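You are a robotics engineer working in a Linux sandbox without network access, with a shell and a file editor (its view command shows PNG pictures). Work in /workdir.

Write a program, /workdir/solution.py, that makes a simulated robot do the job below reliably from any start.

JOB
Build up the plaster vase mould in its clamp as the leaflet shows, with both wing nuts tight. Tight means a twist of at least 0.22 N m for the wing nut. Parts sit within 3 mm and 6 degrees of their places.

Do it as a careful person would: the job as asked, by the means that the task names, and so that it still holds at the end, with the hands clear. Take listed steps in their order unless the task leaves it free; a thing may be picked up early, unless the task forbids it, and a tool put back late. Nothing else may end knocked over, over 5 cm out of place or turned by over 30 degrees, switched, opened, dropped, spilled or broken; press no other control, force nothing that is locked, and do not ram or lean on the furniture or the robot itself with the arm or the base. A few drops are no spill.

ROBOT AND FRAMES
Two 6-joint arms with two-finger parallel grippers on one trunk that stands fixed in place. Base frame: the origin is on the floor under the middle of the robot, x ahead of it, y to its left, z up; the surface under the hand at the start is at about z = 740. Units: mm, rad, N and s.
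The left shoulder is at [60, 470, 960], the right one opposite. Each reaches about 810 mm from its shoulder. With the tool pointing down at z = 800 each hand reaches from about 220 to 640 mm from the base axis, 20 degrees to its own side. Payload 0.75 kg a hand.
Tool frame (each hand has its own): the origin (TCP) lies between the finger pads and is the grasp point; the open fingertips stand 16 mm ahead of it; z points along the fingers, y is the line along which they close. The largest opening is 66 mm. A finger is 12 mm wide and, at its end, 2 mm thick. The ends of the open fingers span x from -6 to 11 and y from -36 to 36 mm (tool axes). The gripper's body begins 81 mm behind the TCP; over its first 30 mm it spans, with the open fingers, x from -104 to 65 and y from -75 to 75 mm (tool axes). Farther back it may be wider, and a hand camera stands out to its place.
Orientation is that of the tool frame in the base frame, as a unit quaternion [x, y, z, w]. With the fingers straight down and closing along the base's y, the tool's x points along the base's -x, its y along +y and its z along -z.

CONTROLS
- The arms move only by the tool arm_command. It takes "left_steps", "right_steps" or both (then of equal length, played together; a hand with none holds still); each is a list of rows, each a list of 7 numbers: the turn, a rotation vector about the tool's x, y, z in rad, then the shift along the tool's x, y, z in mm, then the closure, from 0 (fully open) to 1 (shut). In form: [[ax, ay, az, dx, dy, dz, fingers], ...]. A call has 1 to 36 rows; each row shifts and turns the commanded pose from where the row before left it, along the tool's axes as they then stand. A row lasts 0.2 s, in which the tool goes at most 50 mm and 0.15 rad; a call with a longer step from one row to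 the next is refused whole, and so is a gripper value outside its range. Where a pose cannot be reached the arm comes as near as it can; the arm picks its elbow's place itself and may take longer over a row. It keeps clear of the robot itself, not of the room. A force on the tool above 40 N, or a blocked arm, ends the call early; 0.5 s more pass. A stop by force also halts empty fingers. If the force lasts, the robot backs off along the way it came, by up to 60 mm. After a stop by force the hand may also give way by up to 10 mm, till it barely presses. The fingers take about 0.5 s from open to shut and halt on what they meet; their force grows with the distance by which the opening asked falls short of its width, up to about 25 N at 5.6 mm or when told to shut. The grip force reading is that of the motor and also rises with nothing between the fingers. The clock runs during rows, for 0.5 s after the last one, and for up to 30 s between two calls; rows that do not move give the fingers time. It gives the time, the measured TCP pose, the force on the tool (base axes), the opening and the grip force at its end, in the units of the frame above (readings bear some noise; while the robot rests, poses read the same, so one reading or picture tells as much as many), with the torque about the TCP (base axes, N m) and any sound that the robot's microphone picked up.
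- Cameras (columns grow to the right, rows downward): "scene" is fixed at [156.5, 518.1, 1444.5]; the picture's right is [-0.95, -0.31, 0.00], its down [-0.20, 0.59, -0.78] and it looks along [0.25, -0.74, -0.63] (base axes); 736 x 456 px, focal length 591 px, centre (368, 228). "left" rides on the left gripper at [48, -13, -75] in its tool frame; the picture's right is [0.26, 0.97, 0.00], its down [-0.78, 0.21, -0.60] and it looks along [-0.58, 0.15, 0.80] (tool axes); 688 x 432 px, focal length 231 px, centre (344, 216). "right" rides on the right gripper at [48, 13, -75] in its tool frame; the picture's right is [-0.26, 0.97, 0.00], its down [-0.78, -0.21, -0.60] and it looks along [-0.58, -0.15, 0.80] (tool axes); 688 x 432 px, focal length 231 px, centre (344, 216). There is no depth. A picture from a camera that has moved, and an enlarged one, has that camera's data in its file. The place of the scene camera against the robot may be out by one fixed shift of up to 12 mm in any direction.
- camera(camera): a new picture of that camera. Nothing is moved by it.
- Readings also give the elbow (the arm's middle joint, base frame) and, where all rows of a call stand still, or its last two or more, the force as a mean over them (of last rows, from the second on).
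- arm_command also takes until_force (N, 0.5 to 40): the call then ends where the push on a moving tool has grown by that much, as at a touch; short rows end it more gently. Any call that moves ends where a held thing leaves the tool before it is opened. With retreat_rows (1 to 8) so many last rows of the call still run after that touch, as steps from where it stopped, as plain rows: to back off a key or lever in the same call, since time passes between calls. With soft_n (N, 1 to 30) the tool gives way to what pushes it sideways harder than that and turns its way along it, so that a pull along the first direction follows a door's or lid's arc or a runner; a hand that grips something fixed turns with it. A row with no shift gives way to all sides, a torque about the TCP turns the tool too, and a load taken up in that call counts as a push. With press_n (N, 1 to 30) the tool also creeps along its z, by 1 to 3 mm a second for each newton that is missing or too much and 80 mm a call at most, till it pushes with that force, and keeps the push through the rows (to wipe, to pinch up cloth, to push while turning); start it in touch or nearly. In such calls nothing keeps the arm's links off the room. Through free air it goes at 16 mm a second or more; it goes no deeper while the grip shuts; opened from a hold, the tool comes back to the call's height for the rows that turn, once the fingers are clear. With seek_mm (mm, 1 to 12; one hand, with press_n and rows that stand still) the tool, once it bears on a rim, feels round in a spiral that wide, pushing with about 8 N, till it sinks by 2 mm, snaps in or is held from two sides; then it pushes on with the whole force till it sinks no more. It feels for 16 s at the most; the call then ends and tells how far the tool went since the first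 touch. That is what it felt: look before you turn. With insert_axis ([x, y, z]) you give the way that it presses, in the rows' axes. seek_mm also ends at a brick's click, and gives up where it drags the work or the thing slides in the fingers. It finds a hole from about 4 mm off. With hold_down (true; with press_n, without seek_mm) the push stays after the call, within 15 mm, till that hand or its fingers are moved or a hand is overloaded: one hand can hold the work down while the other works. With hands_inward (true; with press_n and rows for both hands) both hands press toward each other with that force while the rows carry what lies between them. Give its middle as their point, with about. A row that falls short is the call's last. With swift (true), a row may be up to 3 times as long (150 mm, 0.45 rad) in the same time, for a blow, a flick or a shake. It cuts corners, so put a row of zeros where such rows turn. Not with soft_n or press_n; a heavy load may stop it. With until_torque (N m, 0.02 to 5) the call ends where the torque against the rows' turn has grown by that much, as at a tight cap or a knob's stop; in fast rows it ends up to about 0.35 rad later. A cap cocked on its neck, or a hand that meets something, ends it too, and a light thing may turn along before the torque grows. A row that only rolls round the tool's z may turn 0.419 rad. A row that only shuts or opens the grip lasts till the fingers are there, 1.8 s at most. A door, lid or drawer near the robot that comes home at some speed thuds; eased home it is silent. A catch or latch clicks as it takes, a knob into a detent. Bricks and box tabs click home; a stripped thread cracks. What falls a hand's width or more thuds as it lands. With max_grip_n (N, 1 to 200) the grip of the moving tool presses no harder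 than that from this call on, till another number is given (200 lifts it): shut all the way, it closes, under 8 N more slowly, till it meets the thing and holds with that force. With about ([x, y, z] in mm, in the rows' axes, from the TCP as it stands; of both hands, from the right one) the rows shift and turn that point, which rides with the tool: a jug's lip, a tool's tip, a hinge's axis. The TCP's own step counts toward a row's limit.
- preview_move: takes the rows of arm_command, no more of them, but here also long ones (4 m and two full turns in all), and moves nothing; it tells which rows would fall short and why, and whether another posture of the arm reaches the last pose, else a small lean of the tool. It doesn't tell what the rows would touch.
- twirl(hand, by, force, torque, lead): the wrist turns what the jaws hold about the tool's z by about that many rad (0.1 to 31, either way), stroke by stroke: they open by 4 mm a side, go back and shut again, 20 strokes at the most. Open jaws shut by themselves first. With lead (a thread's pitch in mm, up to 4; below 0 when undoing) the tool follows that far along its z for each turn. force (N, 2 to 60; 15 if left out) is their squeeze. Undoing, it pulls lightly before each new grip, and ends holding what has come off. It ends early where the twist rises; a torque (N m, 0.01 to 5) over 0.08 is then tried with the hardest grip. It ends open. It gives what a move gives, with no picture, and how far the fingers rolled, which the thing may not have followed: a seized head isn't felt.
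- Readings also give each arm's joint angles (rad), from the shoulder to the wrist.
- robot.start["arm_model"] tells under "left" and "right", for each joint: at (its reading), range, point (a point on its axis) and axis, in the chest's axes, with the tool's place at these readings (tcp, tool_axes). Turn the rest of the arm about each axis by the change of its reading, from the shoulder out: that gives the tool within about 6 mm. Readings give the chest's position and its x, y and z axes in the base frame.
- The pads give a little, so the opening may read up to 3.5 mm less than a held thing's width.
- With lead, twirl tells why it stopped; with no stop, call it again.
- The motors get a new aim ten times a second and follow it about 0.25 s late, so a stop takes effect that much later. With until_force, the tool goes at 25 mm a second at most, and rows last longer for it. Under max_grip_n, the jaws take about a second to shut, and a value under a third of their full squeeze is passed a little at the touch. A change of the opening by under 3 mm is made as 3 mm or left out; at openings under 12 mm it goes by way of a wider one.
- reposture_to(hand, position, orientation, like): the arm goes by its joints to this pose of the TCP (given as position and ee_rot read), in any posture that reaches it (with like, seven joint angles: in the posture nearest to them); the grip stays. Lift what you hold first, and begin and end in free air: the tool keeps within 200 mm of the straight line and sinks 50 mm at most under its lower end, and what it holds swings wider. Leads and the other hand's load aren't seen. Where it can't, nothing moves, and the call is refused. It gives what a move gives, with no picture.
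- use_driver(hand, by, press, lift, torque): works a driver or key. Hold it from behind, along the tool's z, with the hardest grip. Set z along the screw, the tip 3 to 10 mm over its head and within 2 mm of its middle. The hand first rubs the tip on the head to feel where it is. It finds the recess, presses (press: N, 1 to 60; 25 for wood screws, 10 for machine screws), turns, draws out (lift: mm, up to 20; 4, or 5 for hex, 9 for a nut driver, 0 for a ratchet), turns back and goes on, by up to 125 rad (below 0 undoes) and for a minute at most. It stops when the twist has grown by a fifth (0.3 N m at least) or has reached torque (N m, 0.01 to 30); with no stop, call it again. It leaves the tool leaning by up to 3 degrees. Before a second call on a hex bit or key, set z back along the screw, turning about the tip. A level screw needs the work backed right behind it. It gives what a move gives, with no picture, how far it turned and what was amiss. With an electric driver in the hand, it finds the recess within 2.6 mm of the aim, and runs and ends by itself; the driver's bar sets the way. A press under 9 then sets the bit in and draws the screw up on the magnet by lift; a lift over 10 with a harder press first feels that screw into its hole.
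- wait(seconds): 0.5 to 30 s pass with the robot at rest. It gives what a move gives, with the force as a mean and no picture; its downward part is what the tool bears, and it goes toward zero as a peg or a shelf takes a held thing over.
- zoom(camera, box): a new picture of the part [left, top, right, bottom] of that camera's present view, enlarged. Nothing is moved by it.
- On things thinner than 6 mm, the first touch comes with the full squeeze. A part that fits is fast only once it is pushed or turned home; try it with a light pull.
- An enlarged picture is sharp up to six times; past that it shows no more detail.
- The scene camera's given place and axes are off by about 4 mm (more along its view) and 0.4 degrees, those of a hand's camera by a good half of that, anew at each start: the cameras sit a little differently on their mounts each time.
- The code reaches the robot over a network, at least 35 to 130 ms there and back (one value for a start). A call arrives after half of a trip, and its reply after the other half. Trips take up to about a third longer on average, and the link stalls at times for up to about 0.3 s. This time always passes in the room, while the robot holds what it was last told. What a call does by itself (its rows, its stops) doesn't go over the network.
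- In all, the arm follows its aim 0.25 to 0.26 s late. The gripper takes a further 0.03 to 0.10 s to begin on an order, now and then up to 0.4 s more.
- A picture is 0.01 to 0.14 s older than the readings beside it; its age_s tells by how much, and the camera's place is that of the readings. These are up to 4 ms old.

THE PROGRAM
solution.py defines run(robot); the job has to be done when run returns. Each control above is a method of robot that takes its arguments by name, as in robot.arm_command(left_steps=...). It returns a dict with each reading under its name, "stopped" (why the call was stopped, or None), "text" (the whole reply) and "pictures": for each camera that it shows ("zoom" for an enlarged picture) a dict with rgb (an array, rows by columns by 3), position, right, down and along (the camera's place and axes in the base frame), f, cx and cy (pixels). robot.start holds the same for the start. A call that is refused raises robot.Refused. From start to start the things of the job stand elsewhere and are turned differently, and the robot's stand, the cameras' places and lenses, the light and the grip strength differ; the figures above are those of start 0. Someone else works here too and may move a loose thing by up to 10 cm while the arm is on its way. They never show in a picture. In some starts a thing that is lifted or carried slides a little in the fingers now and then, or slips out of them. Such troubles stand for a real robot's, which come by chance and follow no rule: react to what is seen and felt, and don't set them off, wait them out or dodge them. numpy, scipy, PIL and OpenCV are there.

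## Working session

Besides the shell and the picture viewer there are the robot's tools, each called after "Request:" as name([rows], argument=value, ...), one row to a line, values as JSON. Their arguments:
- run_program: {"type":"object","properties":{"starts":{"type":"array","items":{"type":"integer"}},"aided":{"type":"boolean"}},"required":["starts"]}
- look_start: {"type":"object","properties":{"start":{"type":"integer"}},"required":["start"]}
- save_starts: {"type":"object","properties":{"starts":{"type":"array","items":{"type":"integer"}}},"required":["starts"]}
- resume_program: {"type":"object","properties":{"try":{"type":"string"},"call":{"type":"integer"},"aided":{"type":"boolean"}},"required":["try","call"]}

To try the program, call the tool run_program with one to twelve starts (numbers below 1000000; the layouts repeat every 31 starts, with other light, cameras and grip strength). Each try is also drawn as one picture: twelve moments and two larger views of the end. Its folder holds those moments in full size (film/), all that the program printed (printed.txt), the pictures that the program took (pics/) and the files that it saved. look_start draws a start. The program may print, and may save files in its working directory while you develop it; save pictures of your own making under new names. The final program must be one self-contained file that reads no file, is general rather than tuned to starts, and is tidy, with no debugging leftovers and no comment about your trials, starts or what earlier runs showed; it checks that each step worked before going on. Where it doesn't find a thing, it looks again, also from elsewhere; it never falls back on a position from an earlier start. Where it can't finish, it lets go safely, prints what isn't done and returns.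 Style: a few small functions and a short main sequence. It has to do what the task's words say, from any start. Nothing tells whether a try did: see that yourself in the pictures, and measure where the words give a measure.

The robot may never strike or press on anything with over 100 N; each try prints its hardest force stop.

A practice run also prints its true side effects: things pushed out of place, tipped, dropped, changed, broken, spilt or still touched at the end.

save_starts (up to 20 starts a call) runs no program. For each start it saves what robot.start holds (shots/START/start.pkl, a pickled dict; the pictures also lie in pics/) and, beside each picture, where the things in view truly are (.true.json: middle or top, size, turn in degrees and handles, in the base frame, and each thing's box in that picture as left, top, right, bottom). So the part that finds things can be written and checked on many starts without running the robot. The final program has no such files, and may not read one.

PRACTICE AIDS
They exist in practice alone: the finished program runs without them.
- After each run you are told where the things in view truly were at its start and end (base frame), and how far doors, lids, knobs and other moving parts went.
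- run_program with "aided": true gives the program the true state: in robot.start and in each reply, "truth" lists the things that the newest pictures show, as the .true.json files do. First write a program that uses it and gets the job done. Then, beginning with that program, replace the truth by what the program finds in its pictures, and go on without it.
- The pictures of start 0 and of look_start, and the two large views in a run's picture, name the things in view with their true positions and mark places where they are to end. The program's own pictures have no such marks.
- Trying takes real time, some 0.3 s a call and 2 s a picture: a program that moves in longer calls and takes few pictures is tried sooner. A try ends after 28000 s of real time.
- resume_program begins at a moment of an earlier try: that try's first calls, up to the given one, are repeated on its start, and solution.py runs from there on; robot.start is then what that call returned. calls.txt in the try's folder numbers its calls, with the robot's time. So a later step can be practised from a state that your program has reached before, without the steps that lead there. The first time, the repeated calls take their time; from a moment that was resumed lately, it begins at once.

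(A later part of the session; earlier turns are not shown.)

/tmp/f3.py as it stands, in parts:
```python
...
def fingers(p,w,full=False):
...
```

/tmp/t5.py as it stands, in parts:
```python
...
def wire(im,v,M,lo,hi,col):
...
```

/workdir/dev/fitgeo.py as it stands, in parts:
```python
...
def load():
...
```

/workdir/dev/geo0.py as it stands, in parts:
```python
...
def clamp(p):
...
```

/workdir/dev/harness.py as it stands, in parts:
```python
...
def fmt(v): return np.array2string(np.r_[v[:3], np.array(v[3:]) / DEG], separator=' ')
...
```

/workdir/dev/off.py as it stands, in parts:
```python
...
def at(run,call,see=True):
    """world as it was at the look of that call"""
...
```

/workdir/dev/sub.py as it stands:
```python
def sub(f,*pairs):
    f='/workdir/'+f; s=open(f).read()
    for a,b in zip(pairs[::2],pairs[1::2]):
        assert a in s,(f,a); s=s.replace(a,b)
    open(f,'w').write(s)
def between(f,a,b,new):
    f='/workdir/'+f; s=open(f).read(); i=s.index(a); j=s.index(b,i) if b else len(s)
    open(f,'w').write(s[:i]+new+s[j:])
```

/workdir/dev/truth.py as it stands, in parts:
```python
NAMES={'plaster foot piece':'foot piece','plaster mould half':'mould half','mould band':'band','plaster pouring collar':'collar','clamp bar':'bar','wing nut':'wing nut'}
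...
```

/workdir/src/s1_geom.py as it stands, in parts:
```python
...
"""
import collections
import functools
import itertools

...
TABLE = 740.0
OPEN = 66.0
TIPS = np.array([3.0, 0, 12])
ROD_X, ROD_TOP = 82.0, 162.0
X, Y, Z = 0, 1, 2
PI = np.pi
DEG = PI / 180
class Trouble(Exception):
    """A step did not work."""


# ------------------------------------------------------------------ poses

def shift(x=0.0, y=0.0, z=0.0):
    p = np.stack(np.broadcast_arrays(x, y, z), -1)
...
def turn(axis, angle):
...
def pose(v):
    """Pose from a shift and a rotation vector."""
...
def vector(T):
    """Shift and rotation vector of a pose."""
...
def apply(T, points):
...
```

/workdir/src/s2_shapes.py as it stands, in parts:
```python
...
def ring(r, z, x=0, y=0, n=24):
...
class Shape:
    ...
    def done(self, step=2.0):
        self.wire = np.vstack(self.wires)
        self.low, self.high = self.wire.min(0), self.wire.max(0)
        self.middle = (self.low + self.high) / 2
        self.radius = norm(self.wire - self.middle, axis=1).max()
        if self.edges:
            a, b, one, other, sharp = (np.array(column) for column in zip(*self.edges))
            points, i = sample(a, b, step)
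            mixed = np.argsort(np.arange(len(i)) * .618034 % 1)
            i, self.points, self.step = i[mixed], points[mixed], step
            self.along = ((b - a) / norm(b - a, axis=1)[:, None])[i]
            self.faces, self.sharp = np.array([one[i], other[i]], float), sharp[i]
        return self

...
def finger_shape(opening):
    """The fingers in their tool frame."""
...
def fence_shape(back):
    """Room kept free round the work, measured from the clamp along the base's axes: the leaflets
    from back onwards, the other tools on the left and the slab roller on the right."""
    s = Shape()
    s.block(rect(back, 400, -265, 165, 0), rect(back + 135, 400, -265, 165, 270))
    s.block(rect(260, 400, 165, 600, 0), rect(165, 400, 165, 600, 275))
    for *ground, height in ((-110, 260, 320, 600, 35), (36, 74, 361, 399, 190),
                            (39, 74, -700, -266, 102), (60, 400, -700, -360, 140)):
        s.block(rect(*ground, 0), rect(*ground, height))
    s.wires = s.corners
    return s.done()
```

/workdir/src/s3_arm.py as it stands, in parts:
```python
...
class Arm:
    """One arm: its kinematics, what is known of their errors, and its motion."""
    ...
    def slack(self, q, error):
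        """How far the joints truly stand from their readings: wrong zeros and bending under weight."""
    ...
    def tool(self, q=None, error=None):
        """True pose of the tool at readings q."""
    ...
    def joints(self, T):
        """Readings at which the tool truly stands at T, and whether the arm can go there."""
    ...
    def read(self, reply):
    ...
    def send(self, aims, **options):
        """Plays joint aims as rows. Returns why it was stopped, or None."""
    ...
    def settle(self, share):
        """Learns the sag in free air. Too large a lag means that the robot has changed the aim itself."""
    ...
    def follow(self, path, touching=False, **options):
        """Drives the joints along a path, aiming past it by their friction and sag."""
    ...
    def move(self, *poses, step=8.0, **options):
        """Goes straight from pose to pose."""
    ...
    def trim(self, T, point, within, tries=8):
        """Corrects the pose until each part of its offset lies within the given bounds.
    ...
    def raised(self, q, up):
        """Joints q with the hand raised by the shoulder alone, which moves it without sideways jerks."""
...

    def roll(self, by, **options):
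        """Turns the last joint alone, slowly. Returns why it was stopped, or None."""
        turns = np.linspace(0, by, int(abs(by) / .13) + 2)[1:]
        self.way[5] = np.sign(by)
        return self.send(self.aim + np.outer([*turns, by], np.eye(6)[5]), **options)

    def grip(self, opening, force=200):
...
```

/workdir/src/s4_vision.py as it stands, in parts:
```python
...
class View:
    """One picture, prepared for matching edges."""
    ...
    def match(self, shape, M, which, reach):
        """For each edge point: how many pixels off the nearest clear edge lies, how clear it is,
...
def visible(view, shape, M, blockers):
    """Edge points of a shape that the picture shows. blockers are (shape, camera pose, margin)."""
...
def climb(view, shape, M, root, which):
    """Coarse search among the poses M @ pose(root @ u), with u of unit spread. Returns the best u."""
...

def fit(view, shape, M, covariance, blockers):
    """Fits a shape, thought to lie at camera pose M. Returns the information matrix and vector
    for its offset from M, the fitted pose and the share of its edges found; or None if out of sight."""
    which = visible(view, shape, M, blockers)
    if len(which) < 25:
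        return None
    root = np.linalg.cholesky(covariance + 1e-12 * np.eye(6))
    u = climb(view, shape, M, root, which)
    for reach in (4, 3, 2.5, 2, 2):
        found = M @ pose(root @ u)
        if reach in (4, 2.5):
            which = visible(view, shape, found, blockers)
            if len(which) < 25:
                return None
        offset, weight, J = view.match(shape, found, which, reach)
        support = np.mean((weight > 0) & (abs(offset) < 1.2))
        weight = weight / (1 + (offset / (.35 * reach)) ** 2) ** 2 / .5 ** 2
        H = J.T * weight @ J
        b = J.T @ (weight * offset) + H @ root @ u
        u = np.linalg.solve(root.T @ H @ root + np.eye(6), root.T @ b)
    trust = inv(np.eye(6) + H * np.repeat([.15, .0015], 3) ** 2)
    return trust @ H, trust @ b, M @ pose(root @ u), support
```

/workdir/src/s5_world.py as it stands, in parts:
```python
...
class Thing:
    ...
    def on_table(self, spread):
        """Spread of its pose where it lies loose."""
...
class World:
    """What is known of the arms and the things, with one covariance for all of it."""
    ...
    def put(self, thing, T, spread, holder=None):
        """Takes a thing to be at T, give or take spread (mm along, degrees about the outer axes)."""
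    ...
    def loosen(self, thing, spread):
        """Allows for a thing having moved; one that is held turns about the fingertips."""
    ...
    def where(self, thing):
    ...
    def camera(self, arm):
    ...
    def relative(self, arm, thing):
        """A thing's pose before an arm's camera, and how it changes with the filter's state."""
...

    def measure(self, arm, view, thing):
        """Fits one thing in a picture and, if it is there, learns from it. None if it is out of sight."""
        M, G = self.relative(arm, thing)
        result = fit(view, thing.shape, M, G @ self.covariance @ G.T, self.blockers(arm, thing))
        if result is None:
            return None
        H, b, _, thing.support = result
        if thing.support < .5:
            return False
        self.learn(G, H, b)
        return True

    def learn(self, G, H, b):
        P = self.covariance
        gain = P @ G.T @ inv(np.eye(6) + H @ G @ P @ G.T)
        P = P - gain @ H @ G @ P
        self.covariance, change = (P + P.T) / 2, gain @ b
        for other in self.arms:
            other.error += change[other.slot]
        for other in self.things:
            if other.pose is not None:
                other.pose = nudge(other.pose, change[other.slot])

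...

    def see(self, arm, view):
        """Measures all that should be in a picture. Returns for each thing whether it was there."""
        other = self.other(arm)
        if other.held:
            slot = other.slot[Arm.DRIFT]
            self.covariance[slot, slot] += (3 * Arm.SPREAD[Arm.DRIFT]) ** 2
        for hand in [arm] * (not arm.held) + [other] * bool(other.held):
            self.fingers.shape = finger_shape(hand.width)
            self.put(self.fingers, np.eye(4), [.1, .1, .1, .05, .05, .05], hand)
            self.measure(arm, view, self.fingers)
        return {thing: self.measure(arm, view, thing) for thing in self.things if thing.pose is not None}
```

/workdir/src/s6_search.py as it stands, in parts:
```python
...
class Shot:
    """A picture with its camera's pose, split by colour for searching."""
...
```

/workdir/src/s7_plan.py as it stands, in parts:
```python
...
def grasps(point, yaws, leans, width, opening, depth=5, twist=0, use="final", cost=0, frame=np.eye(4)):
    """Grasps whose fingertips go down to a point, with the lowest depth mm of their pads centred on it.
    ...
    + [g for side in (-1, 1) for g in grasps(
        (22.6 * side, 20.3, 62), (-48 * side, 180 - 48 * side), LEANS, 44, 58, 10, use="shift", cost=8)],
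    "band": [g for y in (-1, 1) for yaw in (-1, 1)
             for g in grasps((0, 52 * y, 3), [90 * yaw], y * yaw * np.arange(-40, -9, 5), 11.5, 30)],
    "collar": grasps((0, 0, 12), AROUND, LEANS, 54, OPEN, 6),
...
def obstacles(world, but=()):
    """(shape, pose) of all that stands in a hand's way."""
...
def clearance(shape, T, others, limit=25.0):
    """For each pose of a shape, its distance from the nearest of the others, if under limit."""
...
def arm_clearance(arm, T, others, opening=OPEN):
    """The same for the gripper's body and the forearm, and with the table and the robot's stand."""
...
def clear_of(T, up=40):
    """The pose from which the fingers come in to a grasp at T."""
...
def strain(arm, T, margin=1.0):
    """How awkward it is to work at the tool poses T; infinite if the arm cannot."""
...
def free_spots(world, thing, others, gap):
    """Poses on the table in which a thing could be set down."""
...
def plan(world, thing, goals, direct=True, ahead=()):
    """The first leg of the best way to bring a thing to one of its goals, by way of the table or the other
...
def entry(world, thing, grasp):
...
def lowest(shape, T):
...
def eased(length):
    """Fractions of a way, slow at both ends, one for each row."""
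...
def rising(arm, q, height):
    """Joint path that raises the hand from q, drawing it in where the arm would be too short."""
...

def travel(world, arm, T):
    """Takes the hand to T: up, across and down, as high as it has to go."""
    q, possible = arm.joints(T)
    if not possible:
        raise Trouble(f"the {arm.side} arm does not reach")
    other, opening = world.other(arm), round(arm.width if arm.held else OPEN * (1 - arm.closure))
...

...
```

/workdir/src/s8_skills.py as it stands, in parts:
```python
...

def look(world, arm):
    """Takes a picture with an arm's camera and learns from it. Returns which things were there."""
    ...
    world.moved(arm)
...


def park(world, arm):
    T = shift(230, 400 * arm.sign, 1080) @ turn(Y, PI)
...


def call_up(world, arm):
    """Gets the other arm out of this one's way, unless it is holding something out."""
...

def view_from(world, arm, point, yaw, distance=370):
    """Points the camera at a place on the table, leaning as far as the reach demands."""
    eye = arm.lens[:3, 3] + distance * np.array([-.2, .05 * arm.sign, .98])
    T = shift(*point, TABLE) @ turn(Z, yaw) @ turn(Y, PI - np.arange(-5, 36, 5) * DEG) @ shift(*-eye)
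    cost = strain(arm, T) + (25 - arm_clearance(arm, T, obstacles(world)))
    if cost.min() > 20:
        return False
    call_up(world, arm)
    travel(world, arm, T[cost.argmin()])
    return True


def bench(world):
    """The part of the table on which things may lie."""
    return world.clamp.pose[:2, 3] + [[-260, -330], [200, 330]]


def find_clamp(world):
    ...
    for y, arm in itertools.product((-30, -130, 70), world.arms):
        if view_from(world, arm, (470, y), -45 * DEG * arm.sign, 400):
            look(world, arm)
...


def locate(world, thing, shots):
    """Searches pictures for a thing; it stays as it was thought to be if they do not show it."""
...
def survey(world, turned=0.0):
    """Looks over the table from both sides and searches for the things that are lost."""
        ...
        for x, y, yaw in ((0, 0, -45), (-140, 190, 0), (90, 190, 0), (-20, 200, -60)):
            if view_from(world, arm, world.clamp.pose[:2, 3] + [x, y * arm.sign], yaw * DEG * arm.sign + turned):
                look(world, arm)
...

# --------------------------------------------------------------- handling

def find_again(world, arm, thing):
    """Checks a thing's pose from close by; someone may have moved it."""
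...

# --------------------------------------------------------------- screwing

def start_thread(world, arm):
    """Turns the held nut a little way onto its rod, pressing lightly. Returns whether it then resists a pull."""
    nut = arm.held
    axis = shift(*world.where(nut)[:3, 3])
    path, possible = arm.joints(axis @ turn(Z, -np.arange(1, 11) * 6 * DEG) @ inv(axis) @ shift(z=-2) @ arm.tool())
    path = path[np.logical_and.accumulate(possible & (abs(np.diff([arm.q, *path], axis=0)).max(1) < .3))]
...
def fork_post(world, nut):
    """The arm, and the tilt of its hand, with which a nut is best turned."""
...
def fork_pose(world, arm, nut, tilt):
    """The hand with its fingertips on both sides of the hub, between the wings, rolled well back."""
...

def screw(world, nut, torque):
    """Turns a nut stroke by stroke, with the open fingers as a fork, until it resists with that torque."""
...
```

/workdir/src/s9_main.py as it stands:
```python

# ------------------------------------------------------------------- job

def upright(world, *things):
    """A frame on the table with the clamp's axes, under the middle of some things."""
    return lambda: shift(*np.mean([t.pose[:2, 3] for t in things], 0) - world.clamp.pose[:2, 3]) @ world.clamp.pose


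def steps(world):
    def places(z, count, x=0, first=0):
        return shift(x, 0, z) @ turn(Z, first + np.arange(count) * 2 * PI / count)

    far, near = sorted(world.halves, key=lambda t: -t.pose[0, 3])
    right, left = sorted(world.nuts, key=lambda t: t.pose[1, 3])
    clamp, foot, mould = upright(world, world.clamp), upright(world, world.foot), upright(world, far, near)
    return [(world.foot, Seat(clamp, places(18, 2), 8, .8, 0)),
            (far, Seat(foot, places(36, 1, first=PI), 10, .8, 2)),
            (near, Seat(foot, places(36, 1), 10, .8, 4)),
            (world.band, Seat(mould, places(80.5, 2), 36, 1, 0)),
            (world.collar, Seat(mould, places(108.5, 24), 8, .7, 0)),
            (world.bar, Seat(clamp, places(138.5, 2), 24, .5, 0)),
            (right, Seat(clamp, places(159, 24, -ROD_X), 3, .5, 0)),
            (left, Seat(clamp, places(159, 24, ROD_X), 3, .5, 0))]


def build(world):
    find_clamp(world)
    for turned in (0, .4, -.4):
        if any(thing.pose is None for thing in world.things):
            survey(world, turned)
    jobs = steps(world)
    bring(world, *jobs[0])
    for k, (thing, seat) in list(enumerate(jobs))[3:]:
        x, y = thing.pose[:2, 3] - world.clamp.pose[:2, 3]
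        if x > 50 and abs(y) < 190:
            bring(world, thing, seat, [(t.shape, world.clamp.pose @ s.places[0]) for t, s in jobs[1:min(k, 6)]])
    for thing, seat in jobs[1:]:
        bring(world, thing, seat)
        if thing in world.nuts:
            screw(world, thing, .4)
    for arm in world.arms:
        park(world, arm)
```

```bash
cd /workdir; export OMP_NUM_THREADS=1 OPENBLAS_NUM_THREADS=1; ls shots; python3 - <<'E'
import pickle,json,glob
L=pickle.load(open('dev/lay.pkl','rb'))
import numpy as np
for k in range(20):
    c,T=L[k]; lf=None
    for f in glob.glob(f'shots/{k}/pics/*.true.json'):
        j=json.load(open(f)); j=j if isinstance(j,list) else j.get('things',j)
        for t in j:
            if t['name']=='mould leaflet': lf=t
    far=[(t['name'][-6:],[round(a-b) for a,b in zip(t['centre'],c)]) for t in T if t['centre'][0]-c[0]>50 and abs(t['centre'][1]-c[1])<300 and 'post' not in t['name']]
    print(k,c,lf and (round(lf['centre'][0]-96.5-c[0]),round(lf['centre'][1]-c[1]),lf['yaw']),far)
E
```

```text
0
1
10
11
12
13
14
15
16
17
18
19
2
3
4
5
6
7
8
9
0 [ 440. -130.] (158, -57, -91.0) [(' piece', [96, -208]), ('d half', [82, 240]), ('ng nut', [110, 57]), ('eaflet', [255, -57])]
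1 [490. -80.] None [(' piece', [56, -204]), ('d half', [78, 197]), ('ng nut', [87, -3])]
2 [440. -30.] (192, -54, -86.0) [(' piece', [118, -182]), ('d half', [77, 117]), ('collar', [73, 246]), ('ng nut', [113, 10]), ('eaflet', [288, -54])]
3 [490. -80.] (136, -50, -90.0) [(' piece', [63, -197]), ('d half', [58, 201]), ('eaflet', [232, -50])]
4 [440. -30.] None [('collar', [115, 270])]
5 [440. -30.] None [(' piece', [78, -190]), ('d half', [94, 258]), ('collar', [111, 154]), ('ng nut', [106, 46])]
6 [490. -80.] None [(' piece', [75, -202]), ('ng nut', [132, 166]), ('ng nut', [83, 9])]
7 [490.  70.] None [(' piece', [90, -165])]
8 [490. -80.] None [('d half', [101, 191]), ('ng nut', [104, -89])]
9 [440.  20.] (162, -47, -90.0) [(' piece', [69, -222]), ('d half', [75, 177]), ('d half', [84, 267]), ('eaflet', [258, -47])]
10 [490.  20.] None [(' piece', [77, -217]), ('d half', [76, 143])]
11 [440. -30.] (152, -55, -90.0) [(' piece', [60, -196]), ('d half', [95, -14]), ('eaflet', [249, -55])]
12 [490. -80.] None [('ng nut', [131, -112]), ('ng nut', [91, -49])]
13 [440. -30.] None [(' piece', [68, -195]), ('d half', [140, 46]), ('ng nut', [147, -88])]
14 [440. -80.] (180, -57, -88.0) [('ng nut', [122, -6]), ('ng nut', [74, 162]), ('eaflet', [276, -57])]
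15 [490.  20.] (152, -55, -90.0) [('eaflet', [249, -55])]
16 [440.  70.] None [(' piece', [83, -188]), ('d half', [75, 126]), ('ng nut', [124, -71])]
17 [ 540. -130.] None [(' piece', [87, -201]), ('d half', [128, 250])]
18 [ 440. -130.] None [('d half', [99, 209]), ('collar', [119, 11])]
19 [490.  20.] None [(' piece', [57, -183]), ('d half', [72, 120])]
```

```bash
cd /workdir; export OMP_NUM_THREADS=1 OPENBLAS_NUM_THREADS=1; cat > dev/bench.py <<'E'
# single-look accuracy: things near the clamp against the truth
exec(open('/workdir/dev/off.py').read())
LAY=pickle.load(open('/workdir/dev/lay.pkl','rb'))
MID={'foot piece':(0,0,14.5),'mould half':(0,18,40),'band':(0,0,8),'collar':(0,0,14.5),'bar':(0,0,7),'wing nut':(0,0,10.5)}
def errors(w,run,seen):
    C=shift(*LAY[int(run.split('start')[1])%31][0],740)@turn(Z,PI/2)@inv(w.clamp.pose); out=[]
    for t in w.things[1:]:
        if not seen.get(t): continue
        p=apply(C@w.where(t),np.array([MID[t.name]],float))[0]
        c=[np.array(x['centre']) for x in w.truth if NAMES.get(x['name'])==t.name]
        if not c: continue
        e=min((p-x for x in c),key=norm)
        out.append((t.name,bool(t.holder),norm((w.where(t)-w.clamp.pose)[:2,3])<100,t.support,*e))
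    return out
if __name__=='__main__':
    exec(sys.argv[1]); R=[]; t0=time.time()
    for run in ('022_start4','022_start13','022_start15'):
        for f in sorted(glob.glob(f'/workdir/runs/{run}/ov/*.pic'))[9::3]:
            call=int(f[-7:-4]); w,arm,pic=at(run,call,False)
            if not arm.held: continue
            for t in w.things[1:]:
                if t.pose is not None: w.loosen(t,[1.5,1.5,1.5,1.5,1.5,1.5])
            w.covariance[arm.slot[Arm.DRIFT],arm.slot[Arm.DRIFT]]+=(2*Arm.SPREAD[Arm.DRIFT])**2
            R+=errors(w,run,w.see(arm,arm.view))
    for n in MID:
        for h in (True,False):
            E=np.array([r[3:] for r in R if r[0]==n and r[1]==h and r[2]])
            if len(E): print('%-10s %d n%3d sup %.2f'%(n,h,len(E),E[:,0].mean()),'rms',np.sqrt((E[:,1:]**2).mean(0)),'mean',E[:,1:].mean(0),'max',abs(E[:,1:]).max(0))
    print(time.time()-t0)
E
python3 dev/bench.py pass > /tmp/b0.txt &
python3 - <<'E'
exec(open('/workdir/dev/sub.py').read())
import time; time.sleep(3)
sub('src/s2_shapes.py','''            i, self.points, self.step = i[mixed], points[mixed], step
            self.along = ((b - a) / norm(b - a, axis=1)[:, None])[i]
''','''            i, self.points, self.step = i[mixed], points[mixed], step
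            self.edge, self.along = i, ((b - a) / norm(b - a, axis=1)[:, None])[i]
''')
between('src/s4_vision.py','def fit(',None,'''def normal_equations(offset, weight, J, edge):
    """Least squares for matched edge points, of which those on one edge share part of their error."""
    A, shared = np.c_[J, offset], weight * (np.unique(edge)[:, None] == edge)
    N = A.T * weight @ A - (shared @ A).T / (shared.sum(1) + SHARED ** -2) @ (shared @ A)
    return N[:6, :6], N[:6, 6]


SHARED = .25
Fit = collections.namedtuple("Fit", "H b support evidence")


def fit(view, shape, M, covariance, blockers, first_blockers):
    """Fits a shape, thought to lie at camera pose M. Gives the information matrix and vector for its
    offset from M and the share of its edges found; or None if it is out of sight."""
    which = visible(view, shape, M, first_blockers)
    if len(which) < 25:
        return None
    root = np.linalg.cholesky(covariance + 1e-12 * np.eye(6))
    u = climb(view, shape, M, root, which)
    for reach in (4, 3, 2.5, 2, 2):
        found = M @ pose(root @ u)
        if reach in (4, 2.5):
            which = visible(view, shape, found, blockers)
            if len(which) < 25:
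                return None
        offset, weight, J = view.match(shape, found, which, reach)
        support = np.mean((weight > 0) & (abs(offset) < 1.2))
        H, b = normal_equations(offset, weight / (1 + (offset / (.35 * reach)) ** 2) ** 2 / .5 ** 2, J, shape.edge[which])
        b = b + H @ root @ u
        u = np.linalg.solve(root.T @ H @ root + np.eye(6), root.T @ b)
    trust = inv(np.eye(6) + H * np.repeat([.15, .0015], 3) ** 2)
    return Fit(trust @ H, trust @ b, support, (support - .5) * len(which))

''')
between('src/s5_world.py','    def measure(','    def learn(','''    def measure(self, arm, view, thing, anew=False):
        """Fits one thing in a picture and, if it is there, learns from it. None if it is out of sight.
        anew also tries it as if nothing but the fingers hid it, for it may lie elsewhere than thought."""
        M, G = self.relative(arm, thing)
        blockers = self.blockers(arm, thing)
        fits = [fit(view, thing.shape, M, G @ self.covariance @ G.T, blockers, first)
                for first in (blockers, blockers[:1])[:1 + anew]]
        best = max(filter(None, fits), key=lambda found: found.evidence, default=None)
        if best is None:
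            return None
        thing.support = best.support
        if best.support > .5:
            self.learn(G, best.H, best.b)
        return best.support > .5

''')
E
python3 dev/bench.py pass > /tmp/b1.txt; wait; cat /tmp/b0.txt /tmp/b1.txt
```

```text
foot piece 1 n  6 sup 0.72 rms [0.3 1.3 0.8] mean [0.1 0.9 0.7] max [0.6 2.1 1.3]
foot piece 0 n 29 sup 0.92 rms [0.9 0.5 1.4] mean [-0.1  0.2  1.2] max [3.7 2.  2.3]
mould half 1 n 18 sup 0.90 rms [0.5 2.3 1. ] mean [-0.   0.5  0.6] max [1.2 9.4 3.1]
mould half 0 n 29 sup 0.94 rms [0.7 0.8 0.8] mean [-0.   0.4  0.4] max [2.6 1.8 1.8]
band       1 n  3 sup 0.82 rms [1.  0.9 1.1] mean [ 0.8  0.6 -0.4] max [1.6 1.4 1.3]
band       0 n 12 sup 0.94 rms [0.6 0.9 1.5] mean [ 0.1  0.6 -1.3] max [1.4 1.8 2.7]
collar     1 n  2 sup 0.87 rms [0.9 0.8 0.6] mean [ 0.7  0.5 -0.4] max [1.3 1.1 0.8]
bar        1 n  8 sup 0.99 rms [0.6 0.3 0.7] mean [ 0.3  0.  -0.5] max [1.1 0.5 1.3]
bar        0 n  7 sup 0.97 rms [0.5 0.8 0.7] mean [ 0.2 -0.2  0.4] max [0.7 1.3 1.2]
wing nut   1 n  6 sup 0.95 rms [0.7 1.5 1.2] mean [ 0.2 -0.2 -0.3] max [1.1 2.2 2.7]
54.65176558494568
foot piece 1 n  6 sup 0.75 rms [0.3 1.  0.6] mean [0.1 0.8 0.2] max [0.4 1.7 1.1]
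foot piece 0 n 29 sup 0.93 rms [0.9 0.5 1.4] mean [-0.   0.2  1.2] max [3.7 1.4 2. ]
mould half 1 n 18 sup 0.91 rms [0.4 2.3 1. ] mean [0.  0.5 0.6] max [1.  9.3 3.1]
mould half 0 n 29 sup 0.94 rms [0.7 0.8 0.7] mean [0.  0.5 0.3] max [2.7 1.6 1.6]
band       1 n  3 sup 0.84 rms [0.8 0.7 1.2] mean [ 0.7  0.3 -0.3] max [1.3 1.1 1.4]
band       0 n 12 sup 0.95 rms [0.4 0.8 1.4] mean [ 0.2  0.5 -1.3] max [0.7 1.3 2.1]
collar     1 n  2 sup 0.88 rms [1.  0.8 0.3] mean [ 0.7  0.7 -0.3] max [1.4 1.1 0.3]
bar        1 n  8 sup 0.99 rms [0.7 0.3 0.7] mean [ 0.4 -0.  -0.1] max [1.2 0.4 1.1]
bar        0 n  7 sup 0.98 rms [0.4 0.5 0.6] mean [ 0.1 -0.3  0.4] max [0.7 1.  1.3]
wing nut   1 n  6 sup 0.95 rms [0.8 1.1 1. ] mean [ 0.1 -0.5 -0.4] max [1.1 2.1 2.3]
54.28837180137634
```

```bash
cd /workdir; export OMP_NUM_THREADS=1 OPENBLAS_NUM_THREADS=1; cat > /tmp/t.py <<'E'
exec(open('/workdir/dev/bench.py').read().split("if __name__")[0])
w,arm,pic=at('022_start3',26,False); b=arm.tool()
for t in (w.band,w.foot): print(t.name,w.measure(arm,arm.view,t),t.support,fmt(arm.offset(b,TIPS)))
def rel(w, t): return fmt(vector(inv(w.clamp.pose) @ w.where(t)))
for run,calls in (('022_start9',(143,144,149,154,156,161,163,171,182)),('022_start4',(230,231,234)),('022_start13',(243,246))):
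  for c in calls:
    if not os.path.exists(f'runs/{run}/ov/{c}.pic'): continue
    w,arm,pic=at(run,c,False); t=w.band; P=t.pose; t.pose=None; h=t.holder
    w.see(arm,arm.view); t.pose=P
    w.loosen(t,4*np.array([1,.3,1,1,3,1]) if h else [5,5,8,12,12,6])
    M,G=w.relative(arm,t); B=w.blockers(arm,t)
    F=[fit(arm.view,t.shape,M,G@w.covariance@G.T,B,f) for f in (B,B[:1])]
    ok=w.measure(arm,arm.view,t,True)
    print(run,c,[f and (round(f.support,2),round(f.evidence)) for f in F],rel(w,t),np.array([e[4:] for e in errors(w,run,{t:True})]),[x['tilt'] for x in w.truth if 'band' in x['name']])
E
python3 /tmp/t.py | sed 's/np.float64//g'
```

```text
band True 1.0 [-1.6 -0.3 -3.1 -0.   0.4  0. ]
foot piece True 0.7980456026058632 [-0.8  0.3 -0.1 -0.1 -0.1 -0. ]
022_start9 143 [None, ((0.79), 10)] [ -0.6  -1.7 101.7 -20.3  -0.6   1.1] [[ 2.9 -0.7 -1.8]] [19]
022_start9 144 [((0.52), 1), ((0.77), 10)] [  0.2  -0.6 102.5 -19.3  -0.7   1.3] [[ 2.   0.1 -0.9]] [19]
022_start9 149 [((0.68), 24), ((0.78), 47)] [ -1.7  -2.2  95.7 -27.9   0.1  -0.6] [[ 4.4 -1.7 -3.3]] [26]
022_start9 154 [((0.94), 90), ((0.91), 85)] [ -0.7   1.7  98.4 -24.6   3.9  -1.9] [[ 1.  -0.1 -0.3]] [26]
022_start9 156 [((0.83), 47), ((0.83), 47)] [ -0.8   0.   96.6 -27.5   6.3  -2.4] [[ 2.3  0.2 -2.4]] [26]
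022_start9 161 [((0.78), 17), ((0.81), 19)] [  0.8   1.5 121.5 -25.2  -0.4  -1.2] [[ 1.1 -0.2 -0.3]] [25]
022_start9 163 [((0.88), 23), ((0.88), 23)] [ -2.2  -3.8 144.2  -7.3   2.   -0. ] [[0.8 0.1 0.1]] [7]
022_start9 171 [((0.88), 16), ((0.71), 8)] [-1.3 -0.6 89.7  1.7  0.2  0.9] [[-0.1  0.7 -0.3]] [4]
022_start9 182 [((0.84), 16), ((0.87), 16)] [-1.4 -0.6 89.7  2.1  1.3  0.5] [[-0.2 -0.3 -1.3]] [5]
022_start4 230 [None, ((0.93), 12)] [ 2.  -3.8 85.2 -8.6 -2.9  3.2] [[1.7 1.6 4.1]] [0]
022_start4 234 [((0.92), 49), ((0.88), 46)] [-0.  -2.1 81.5 -2.1 -1.6  0.2] [[ 0.8 -0.3  0.4]] [0]
022_start13 246 [((0.9), 34), ((0.9), 34)] [  -0.4   -0.2   80.8  -10.8   -2.4 -178.3] [[-0.   1.6 -0.2]] [0]
```

```bash
cd /workdir; export OMP_NUM_THREADS=1 OPENBLAS_NUM_THREADS=1; python3 - <<'E'
exec(open('/workdir/dev/sub.py').read())
sub('src/s1_geom.py','''    """A step did not work."""
''','''    """A step did not work."""


class Slid(Trouble):
    """The held thing has moved in the fingers, so that its way has to be planned anew."""
''')
sub('src/s4_vision.py','SHARED ** -2','.25 ** -2','SHARED = .25\n','')
sub('src/s2_shapes.py','(36, 74, 361, 399, 190)','(38, 72, 363, 397, 189)')
sub('src/s3_arm.py','''    def roll(self''','''    def sink(self, depth):
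        """Lowers the hand by the shoulder alone, till it has gone that deep or bears lightly on something."""
        floor = self.tool()[2, 3] - depth
        self.follow(self.raised(self.q, -np.linspace(0, depth, int(abs(depth) / 2) + 2)[1:]), touching=True)
        for _ in range(2):
            if self.tool()[2, 3] > floor + 1.5:
                self.send(self.raised(self.aim, [-1.5, -3, -3]))

    def roll(self''')
between('src/s5_world.py','    def see(',None,'''    def doubt(self, arm):
        """Allows for an arm standing farther from its place than usual."""
        slot = arm.slot[Arm.DRIFT]
        self.covariance[slot, slot] += (3 * Arm.SPREAD[Arm.DRIFT]) ** 2

    def see(self, arm, view, anew=None):
        """Measures all that should be in a picture, nearest first. Returns for each thing whether it was there."""
        other, eye = self.other(arm), self.camera(arm)
        if other.held:
            self.doubt(other)
        for hand in [arm] * (not arm.held) + [other] * bool(other.held):
            self.fingers.shape = finger_shape(hand.width)
            self.put(self.fingers, np.eye(4), [.1, .1, .1, .05, .05, .05], hand)
            self.measure(arm, view, self.fingers)
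        known = sorted((t for t in self.things if t.pose is not None), key=lambda t: norm((self.where(t) - eye)[:3, 3]))
        return {thing: self.measure(arm, view, thing, thing is anew) for thing in known}

''')
sub('src/s7_plan.py','''LEANS, 44, 58, 10, use="shift", cost=8)],''','''LEANS, 44, 58, 10, use="shift", cost=8)]
    + [g for side in (-1, 1) for g in grasps(
        (26 * side, 6, 64), (-73 * side, 180 - 73 * side), range(-36, 37, 4), 26, 42, 8, use="shift", cost=14)],''')
between('src/s7_plan.py','def travel(',None,'''def room(world, arm, T):
    """For each tool pose, how far the hand and what it holds keep from all else."""
    other, opening = world.other(arm), round(arm.width if arm.held else OPEN * (1 - arm.closure))
    others = obstacles(world) + hand(other.tool(), other.width)
    gaps = [arm_clearance(arm, T, others, opening) + 5, clearance(finger_shape(opening), T, others)]
    if arm.held:
        gaps.append(clearance(arm.held.shape, T @ arm.held.pose, others))
    return np.min(gaps, 0)


def route(world, arm, q):
    """Joint paths to q: up and across, as high as the hand has to go, and then down. None if there is no clear way."""
    def rated(path, escape=False):
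        gaps = room(world, arm, arm.tool(path))
        return path, ((25 - gaps) ** 2).sum() / 10 + 1e4 * (gaps.min() < (min(0, gaps[0] - 2) if escape else 0))

    @functools.cache
    def lift(at_end, height):
        return rated(rising(arm, q if at_end else arm.q, height), True)

    best = None, 1e4
    for i, j in sorted(itertools.product((0, 40, 80, 130, 190), repeat=2), key=sum):
        cost = (i + j) / 4
        if cost < best[1] and (cost := cost + lift(False, i)[1] + lift(True, j)[1]) < best[1]:
            up, down = lift(False, i)[0], lift(True, j)[0]
            turned = down[-1] - up[-1]
            across, more = rated(up[-1] + turned * eased(norm(turned * [600, 600, 400, 250, 250, 250]))[:, None])
            if cost + more < best[1]:
                best = ([*up[1:-1], *across], list(down[-2::-1]) * (j > 0)), cost + more
    return best[0]


def draw_out(world, arm):
    """Takes the hand a little way from what is too near or overhangs it."""
    steps = np.vstack([np.zeros(3), [0, 0, 30], *(ring(r, z, n=12) for r in (15, 30, 45) for z in (0, 20))])
    half_way, T = shift(*steps.T / 2) @ arm.tool(), shift(*steps.T) @ arm.tool()
    merit = np.minimum(room(world, arm, T), 12) + np.minimum(room(world, arm, half_way), 6) - norm(steps, axis=1) / 15
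    arm.move(T[np.argmax(merit - 99 * ~arm.joints(T)[1])], step=4)


def ways(world, arm, T):
    q, possible = arm.joints(T)
    if not possible:
        raise Trouble(f"the {arm.side} arm does not reach")
    paths = route(world, arm, q)
    if paths is None:
        draw_out(world, arm)
        paths = route(world, arm, q)
    if paths is None:
        raise Trouble(f"found no clear way for the {arm.side} arm")
    return paths


def travel(world, arm, T):
    over, down = ways(world, arm, T)
    arm.follow(over + down)

''')

between('src/s8_skills.py','def look(','def park(','''def look(world, arm, anew=None):
    """Takes a picture with an arm's camera and learns from it. Returns which things were there."""
    arm.view = View(world.robot.camera(camera=arm.side)["pictures"][arm.side])
    world.moved(arm)
    return world.see(arm, arm.view, anew)


''')
between('src/s8_skills.py','def view_from(','def bench(','''def view_from(world, arm, point, yaw, distance=370):
    """Points the camera past the open fingers at a place, leaning as far as the reach demands."""
    eye = arm.lens[:3, 3] + distance * np.array([-.2, .05 * arm.sign, .98])
    T = shift(*point) @ turn(Z, yaw) @ turn(Y, PI - np.arange(-5, 36, 5) * DEG) @ shift(*-eye)
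    cost = strain(arm, T) + (25 - arm_clearance(arm, T, obstacles(world)))
    if cost.min() > 20:
        return False
    call_up(world, arm)
    arm.closure = 0.0
    travel(world, arm, T[cost.argmin()])
    return True


''')
sub('src/s8_skills.py','(470, y), -45','(470, y, TABLE), -45','world.clamp.pose[:2, 3] + [x, y * arm.sign]','world.clamp.pose[:3, 3] + [x, y * arm.sign, 0]')
between('src/s8_skills.py','def find_again(','# --------------------------------------------------------------- screwing','''def search_for(world, things):
    """Looks over the table, each time from other sides, till these things are found."""
    for turned in (0, .4, -.4):
        if any(thing.pose is None for thing in things):
            survey(world, turned)
    for thing in things:
        if thing.pose is None:
            raise Trouble(f"the {thing.name} was not found")


def inspect(world, arm, thing, yaws):
    """Looks at a thing in the clamp from above, from one of some sides; it may have tipped."""
    middle = apply(thing.pose, thing.shape.middle[None])[0]
    for viewer, yaw in itertools.product((arm, world.other(arm)), yaws):
        if view_from(world, viewer, middle, yaw * DEG * viewer.sign, 270):
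            world.loosen(thing, [3, 3, 5, 8, 8, 3])
            if look(world, viewer, thing)[thing] and thing.support > .6:
                return
    thing.pose = None
    raise Trouble(f"the {thing.name} does not show in the clamp")


def find_again(world, arm, thing):
    """Checks a thing's pose from close by; someone may have moved it."""
    world.loosen(thing, [1.5, 1.5, 0, 0, 0, 1.5])
    if look(world, arm)[thing] and thing.support > .6:
        return
    world.doubt(arm)
    thing.disturbed = True
    if thing.placed:
        inspect(world, arm, thing, (-45, 0, -80))
    elif not thing.holder and not locate(world, thing, [Shot(world, arm, bench(world))]):
        thing.pose = None
    raise Trouble(f"the {thing.name} is not where it was")


def check_hold(world, arm, slide=.5):
    """Measures how the held thing sits in the fingers. Returns how far it has moved in them, or None
    if it does not show there."""
    thing, before = arm.held, apply(arm.held.pose, arm.held.shape.wire)
    for spread in (slide, 4):
        world.loosen(thing, spread * np.array([1, .3, 1, 1, 3, 1]))
        seen = look(world, arm, thing if spread > slide else None)[thing]
        if arm.width > 4 and (seen is None or seen and (thing.support > .6 or spread > slide)):
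            return norm(apply(thing.pose, thing.shape.wire) - before, axis=1).max()
    return None


def confirm_hold(world, arm, slide=.5):
    moved = check_hold(world, arm, slide)
    if moved is None:
        raise Trouble(f"the {arm.held.name} does not show in the fingers")
    if moved > 8:
        raise Slid(f"the {arm.held.name} has slid in the fingers")


# --------------------------------------------------------------- handling

def reach_for(world, arm, thing, grasp):
    """Brings the open fingers round a thing. Returns whether they got there."""
    call_up(world, arm)
    arm.closure = 1 - grasp.opening / OPEN
    travel(world, arm, clear_of(entry(world, thing, grasp)))
    find_again(world, arm, thing)
    arm.move(clear_of(entry(world, thing, grasp), 15))
    find_again(world, arm, thing)
    T = entry(world, thing, grasp)
    arm.move(clear_of(T, 0), T @ shift(z=-10))
    arm.trim(T @ shift(z=-10), TIPS, [1.5, 1.5, 3, .04, .04, .04])
    if norm(arm.offset(T @ shift(z=-10), TIPS)[:3]) > 6:
        return False
    arm.move(T, step=4)
    return True


def pick(world, arm, thing, grasp):
    """Takes a thing from where it lies, or from the other hand."""
    giver = thing.holder
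    if reach_for(world, arm, thing, grasp):
        T, lay = arm.tool(), world.where(thing)
        arm.grip(0)
        if -6 < arm.width - grasp.width < 4 + grasp.cost:
            arm.held, arm.grasp, thing.disturbed = thing, grasp, True
            spread = [1.5, 1, 1.5, 2.5, 6, 3 + grasp.cost * (grasp.use != "final") * 2]
            world.put(thing, inv(T) @ lay @ turn(Z, grasp.twist), spread, arm)
            if giver:
                giver.held = None
                giver.grip(giver.width + 10)
                giver.move(giver.tool() @ shift(z=-50), step=5)
                park(world, giver)
            arm.move(shift(z=30) @ arm.tool(), step=6)
            if check_hold(world, arm) is not None or giver:
                thing.placed = False
                if clearance(thing.shape, world.where(thing)[None], obstacles(world)[-1:])[0] < 6:
                    draw_out(world, arm)
                return
            arm.move(T, step=4, touching=True)
            world.put(thing, lay, thing.on_table(3))
    let_go(arm, grasp.opening)
    thing.disturbed = True
    world.loosen(thing, thing.on_table(5))
    find_again(world, arm, thing)
    raise Trouble(f"the fingers missed the {thing.name}")


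def carry(world, arm, place):
    """Takes the held thing to a pose. It may swing or slide on the way, so it is looked at before it goes down."""
    for path in filter(None, ways(world, arm, place @ inv(arm.held.pose))):
        arm.follow(path)
        confirm_hold(world, arm)


def let_go(arm, opening):
    """Opens the fingers and backs out."""
    arm.held = None
    arm.grip(min(opening, OPEN))
    T = arm.tool()
    arm.move(clear_of(T, 0), clear_of(T), step=6)


def set_down(world, arm, spot):
    """Puts the held thing on the table, and looks where it has stayed."""
    thing = arm.held
    try:
        carry(world, arm, shift(z=30) @ spot)
    except Trouble as trouble:
        if isinstance(trouble, Slid) or arm.width < 4:
            raise
        travel(world, arm, shift(z=30) @ spot @ inv(thing.pose))
    T = spot @ inv(thing.pose)
    T = shift(z=max(0, TABLE + 1 - lowest(finger_shape(arm.width), T))) @ T
    arm.move(shift(z=8) @ T)
    arm.trim(shift(z=8) @ T, TIPS, [4, 4, 3, .02, .02, .06], 3)
    arm.sink((arm.tool() - T)[2, 3] + 1)
    world.put(thing, spot, thing.on_table(3.5))
    let_go(arm, arm.width + 12)
    if not look(world, arm)[thing]:
        world.loosen(thing, thing.on_table(5))
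        find_again(world, arm, thing)


Seat = collections.namedtuple("Seat", "on places rim slack tolerance aside", defaults=[0])


def line_up(world, arm, entry, slack):
    """Brings the held thing to rest 4 mm above the tool pose entry(), within slack."""
    thing, size = arm.held, arm.held.shape.radius
    within = [slack, slack, 2, max(.015, .7 / size), max(.015, .7 / size), 1.4 * slack / size]

    def above():
        return arm.tool(arm.raised(arm.joints(entry())[0], 4))

    arm.move(shift(z=6) @ above())
    confirm_hold(world, arm)
    arm.move(above(), step=3)
    for _ in range(3):
        arm.trim(above(), thing.pose[:3, 3], within, 6)
        confirm_hold(world, arm, .2)
        if abs(arm.offset(above(), thing.pose[:3, 3]) / within).max() < 1.6:
            break
    arm.settle(1)


def insert(world, arm, seat, place):
    """Lowers the held thing into its seat. seat.rim above it, it has to be within seat.slack."""
    thing = arm.held
    underside = thing.shape.wire[thing.shape.wire[:, 2] < .1]

    def target(up, aside=0):
        return shift(z=up) @ seat.on() @ place @ shift(y=aside) @ inv(thing.pose)

    def heights():
        return apply(inv(seat.on() @ place) @ world.where(thing), underside)[:, 2]

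    def sink_to(height):
        arm.sink(heights().mean() - height)
        for other in world.things:
            if other.placed:
                world.loosen(other, [.6, .6, .1, .1, .1, .4])
        check_hold(world, arm)

    carry(world, arm, target(seat.rim + 22, seat.aside ** 2) @ thing.pose)
    for guess in shift(*np.vstack([np.zeros((2, 3)), ring(2.5 * seat.slack, 0, n=5)[[0, 2, 4, 1, 3]]]).T):
        line_up(world, arm, lambda: guess @ target(seat.rim, seat.aside), seat.slack)
        if thing in world.nuts:
            if start_thread(world, arm):
                return
        else:
            sink_to(max(2, seat.rim - 9))
            if heights().mean() < seat.rim - 3 and heights().max() < seat.rim - 1:
                arm.move(target(3), step=2, touching=True)
                arm.trim(target(3, -.1 * seat.aside), thing.pose[:3, 3], [.7, .7, 2.5, .02, .02, .015], 5)
                sink_to(-1.5)
                if heights().mean() < 3.5:
                    return
        arm.move(shift(z=max(0, seat.rim + 8 - heights().mean())) @ arm.tool(), touching=True)
    raise Trouble(f"the {thing.name} does not go into its place")


def sits(thing, seat, ease=0.0):
    """Whether a thing is in its place: sideways, upwards, and in its turn."""
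    v = vector(inv(seat.on() @ seat.places) @ thing.pose)
    v = v[abs(v[:, 5]).argmin()]
    misfit = np.array([norm(v[:2]), abs(v[2]), norm(v[3:5 + (len(seat.places) < 3)]) / DEG])
    return (misfit < [min(seat.tolerance + ease, 3), 3, 4]).all()


def leave_in_place(world, arm, seat, ease):
    """Lets go of the thing in its seat and checks it, in doubt from a second side."""
    thing = arm.held
    world.put(thing, world.where(thing), [1.5, 1.5, 1.5, 1, 1, 2])
    thing.placed = True
    let_go(arm, arm.width + 12)
    if thing in world.nuts:
        return find_again(world, arm, thing)
    for yaws in (-45, 0, -80), (-80, 0, -45):
        inspect(world, arm, thing, yaws)
        if sits(thing, seat, ease):
            return
    raise Trouble(f"the {thing.name} does not sit right")


def recover(world, thing):
    """After trouble: notes whether the thing has left the fingers."""
    arm = thing.holder
    if arm and arm.width < 4:
        thing.pose = thing.holder = None
        let_go(arm, OPEN)
    if thing.pose is None:
        thing.placed = False


def bring(world, thing, seat, ahead=()):
    """Puts a thing in its seat. If other parts are to go in first (ahead), only moves it
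    to where it can be had afterwards."""
    direct, troubles, seatings = not ahead, [], 0
    for _ in range(40):
        search_for(world, [thing])
        try:
            arm, grasp, T, kind = plan(world, thing, seat.on() @ seat.places, direct, ahead)
            if arm is not thing.holder:
                pick(world, arm, thing, grasp)
            elif kind == "air":
                carry(world, arm, T)
            elif kind == "table":
                set_down(world, arm, T)
                direct = True
                if ahead:
                    return
            else:
                insert(world, arm, seat, inv(seat.on()) @ T)
                seatings += 1
                return leave_in_place(world, arm, seat, (seatings - 1) / 2)
        except Slid as trouble:
            note(trouble)
        except Trouble as trouble:
            troubles.append(trouble)
            if len(troubles) > 7:
                raise
            note(trouble)
            recover(world, thing)
            direct = not ahead and not (thing.holder and len(troubles) % 2 == 0)
    raise Trouble(f"the {thing.name} does not get to its place")


def note(trouble):
    print("Trying again:", trouble)


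''')
sub('src/s8_skills.py','''# --------------------------------------------------------------- handling

def search_for''','''def search_for''','''    nut = arm.held
    axis =''','''    nut = arm.held
    arm.follow(arm.raised(arm.q, -np.arange(2, 11, 2)), touching=True)
    axis =''')
between('src/s8_skills.py','def screw(',None,'''def stroke(world, arm, nut, tilt, torque):
    """Turns a nut as far as the wrist goes, with the open fingers as a fork. Returns whether it resists with that torque."""
    arm.closure = 1 - 26 / OPEN
    travel(world, arm, fork_pose(world, arm, nut, tilt) @ shift(z=-30))
    find_again(world, arm, nut)
    T = fork_pose(world, arm, nut, tilt)
    arm.move(T @ shift(z=-18), T, step=5, touching=True)
    arm.trim(T, np.array([0, 0, 16.44]), [1.5, 1.5, 1.5, .06, .06, .15], 4)
    start, tight = arm.q[5], False
    if arm.roll(2.85 - arm.aim[5], until_torque=.15):
        while arm.aim[5] < 2.95 and not tight:
            arm.roll(.04)
            tight = arm.twist > torque
    nut.pose = nut.pose @ turn(Z, -max(0, arm.q[5] - start - .6))
    world.loosen(nut, [.3, .3, .7, .5, .5, 12])
    arm.roll(arm.q[5] - .3 - arm.aim[5])
    arm.send([arm.aim])
    arm.move(arm.tool() @ shift(z=-30), step=6)
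    return tight


def screw(world, nut, torque):
    """Runs a nut down onto the bar and tightens it."""
    arm, tilt = fork_post(world, nut)
    call_up(world, arm)
    for _ in range(22):
        try:
            if stroke(world, arm, nut, tilt, torque):
                find_again(world, arm, nut)
                if (nut.pose - world.bar.pose)[2, 3] < 18.5:
                    return
        except Trouble as trouble:
            if nut.pose is None:
                raise
            note(trouble)
    raise Trouble("a wing nut does not get tight")

''')
open('src/s9_main.py','w').write('''
# ------------------------------------------------------------------- job

def seats(world):
    """Where the parts go, as the leaflet shows; the halves and the nuts have two seats each."""
    def on(*things):
        return lambda: shift(*np.mean([t.pose[:2, 3] for t in things], 0) - world.clamp.pose[:2, 3]) @ world.clamp.pose

    def places(z, count, x=0, first=0):
        return shift(x, 0, z) @ turn(Z, first + np.arange(count) * 2 * PI / count)

    clamp, foot, mould = on(world.clamp), on(world.foot, world.foot, world.clamp), on(*world.halves)
    return {world.foot: Seat(clamp, places(18, 2), 8, .8, 1.6),
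            world.halves[0]: Seat(foot, places(36, 1, first=PI), 10, .8, 2, 2),
            world.halves[1]: Seat(foot, places(36, 1), 10, .8, 2, 4),
            world.band: Seat(mould, places(80.5, 2), 36, .8, 2.5),
            world.collar: Seat(mould, places(108.5, 24), 8, .7, 2.5),
            world.bar: Seat(clamp, places(138.5, 2), 24, .5, 2.5),
            world.nuts[0]: Seat(clamp, places(159, 24, -ROD_X), 3, .5, 3),
            world.nuts[1]: Seat(clamp, places(159, 24, ROD_X), 3, .5, 3)}


def can_bring(world, thing, seat, ahead=()):
    try:
        return bool(plan(world, thing, seat.on() @ seat.places, not ahead, ahead))
    except Trouble:
        return False


def fetch_forward(world, seat):
    """Moves the later parts out from behind the clamp while the hands can still get at them."""
    for thing in world.band, world.collar, world.bar, *world.nuts:
        before = itertools.takewhile(lambda t: t is not thing and t not in world.nuts, seat)
        ahead = [(t.shape, world.clamp.pose @ seat[t].places[0]) for t in before]
        x, y = thing.pose[:2, 3] - world.clamp.pose[:2, 3]
        if x > 50 and abs(y) < 190 and not thing.disturbed and can_bring(world, thing, seat[thing], ahead):
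            bring(world, thing, seat[thing], ahead)


def close_mould(world, seat):
    """Sets in the far half, slides the near one against it, and sees that neither has shifted the other."""
    first, second = world.halves
    if not can_bring(world, first, seat[first]):
        seat[first], seat[second], first, second = seat[second], seat[first], second, first
    for half in first, second, first, second:
        if not half.placed or not sits(half, seat[half], .7):
            bring(world, half, seat[half])


def build(world):
    find_clamp(world)
    search_for(world, world.things)
    world.halves.sort(key=lambda half: -half.pose[0, 3])
    world.nuts.sort(key=lambda nut: nut.pose[1, 3])
    seat = seats(world)
    fetch_forward(world, seat)
    bring(world, world.foot, seat[world.foot])
    fetch_forward(world, seat)
    close_mould(world, seat)
    for thing in world.band, world.collar, world.bar:
        bring(world, thing, seat[thing])
    for nut, torque in zip(world.nuts, (SNUG, TIGHT)):
        bring(world, nut, seat[nut])
        screw(world, nut, torque)
    screw(world, world.nuts[0], TIGHT)


def withdraw(world, arm):
    """Puts down what the hand still holds, and takes the hand clear of the work."""
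    if arm.held:
        spots = free_spots(world, arm.held, obstacles(world), 20.0)
        cost = strain(arm, spots @ inv(arm.held.pose), .2) + norm((spots - arm.tool())[:, :2, 3], axis=1) / 50
        for spot in spots[np.argsort(cost)[:4]]:
            with contextlib.suppress(Trouble):
                if arm.held:
                    set_down(world, arm, spot)
    with contextlib.suppress(Trouble):
        if arm.held:
            arm.move(shift(z=TABLE - lowest(arm.held.shape, world.where(arm.held))) @ arm.tool(), until_force=8)
            let_go(arm, arm.width + 12)
        park(world, arm)


def run(robot):
    world = World(robot)
    try:
        build(world)
        print("The mould is built up in its clamp and both wing nuts are tight.")
    except (Trouble, robot.Refused) as trouble:
        missing = [thing.name for thing in world.things[1:] if not thing.placed]
        print(f"Not finished: {trouble}. Not in place: {', '.join(missing) or 'nothing'}. The wing nuts are not both tight.")
    for arm in world.arms:
        withdraw(world, arm)
''')
sub('src/s1_geom.py','import collections\n','import collections\nimport contextlib\n','X, Y, Z = 0','SNUG, TIGHT = .25, .4\nX, Y, Z = 0')
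E
grep -n "handling" src/s8_skills.py; cat build.sh
```

```text
135:# --------------------------------------------------------------- handling
#!/bin/bash
cd /workdir; cat src/s[0-9]*.py "$@" > solution.py; python3 -c "import ast;ast.parse(open('solution.py').read())"; python3 -m pyflakes solution.py 2>/dev/null | head; wc -l solution.py
```

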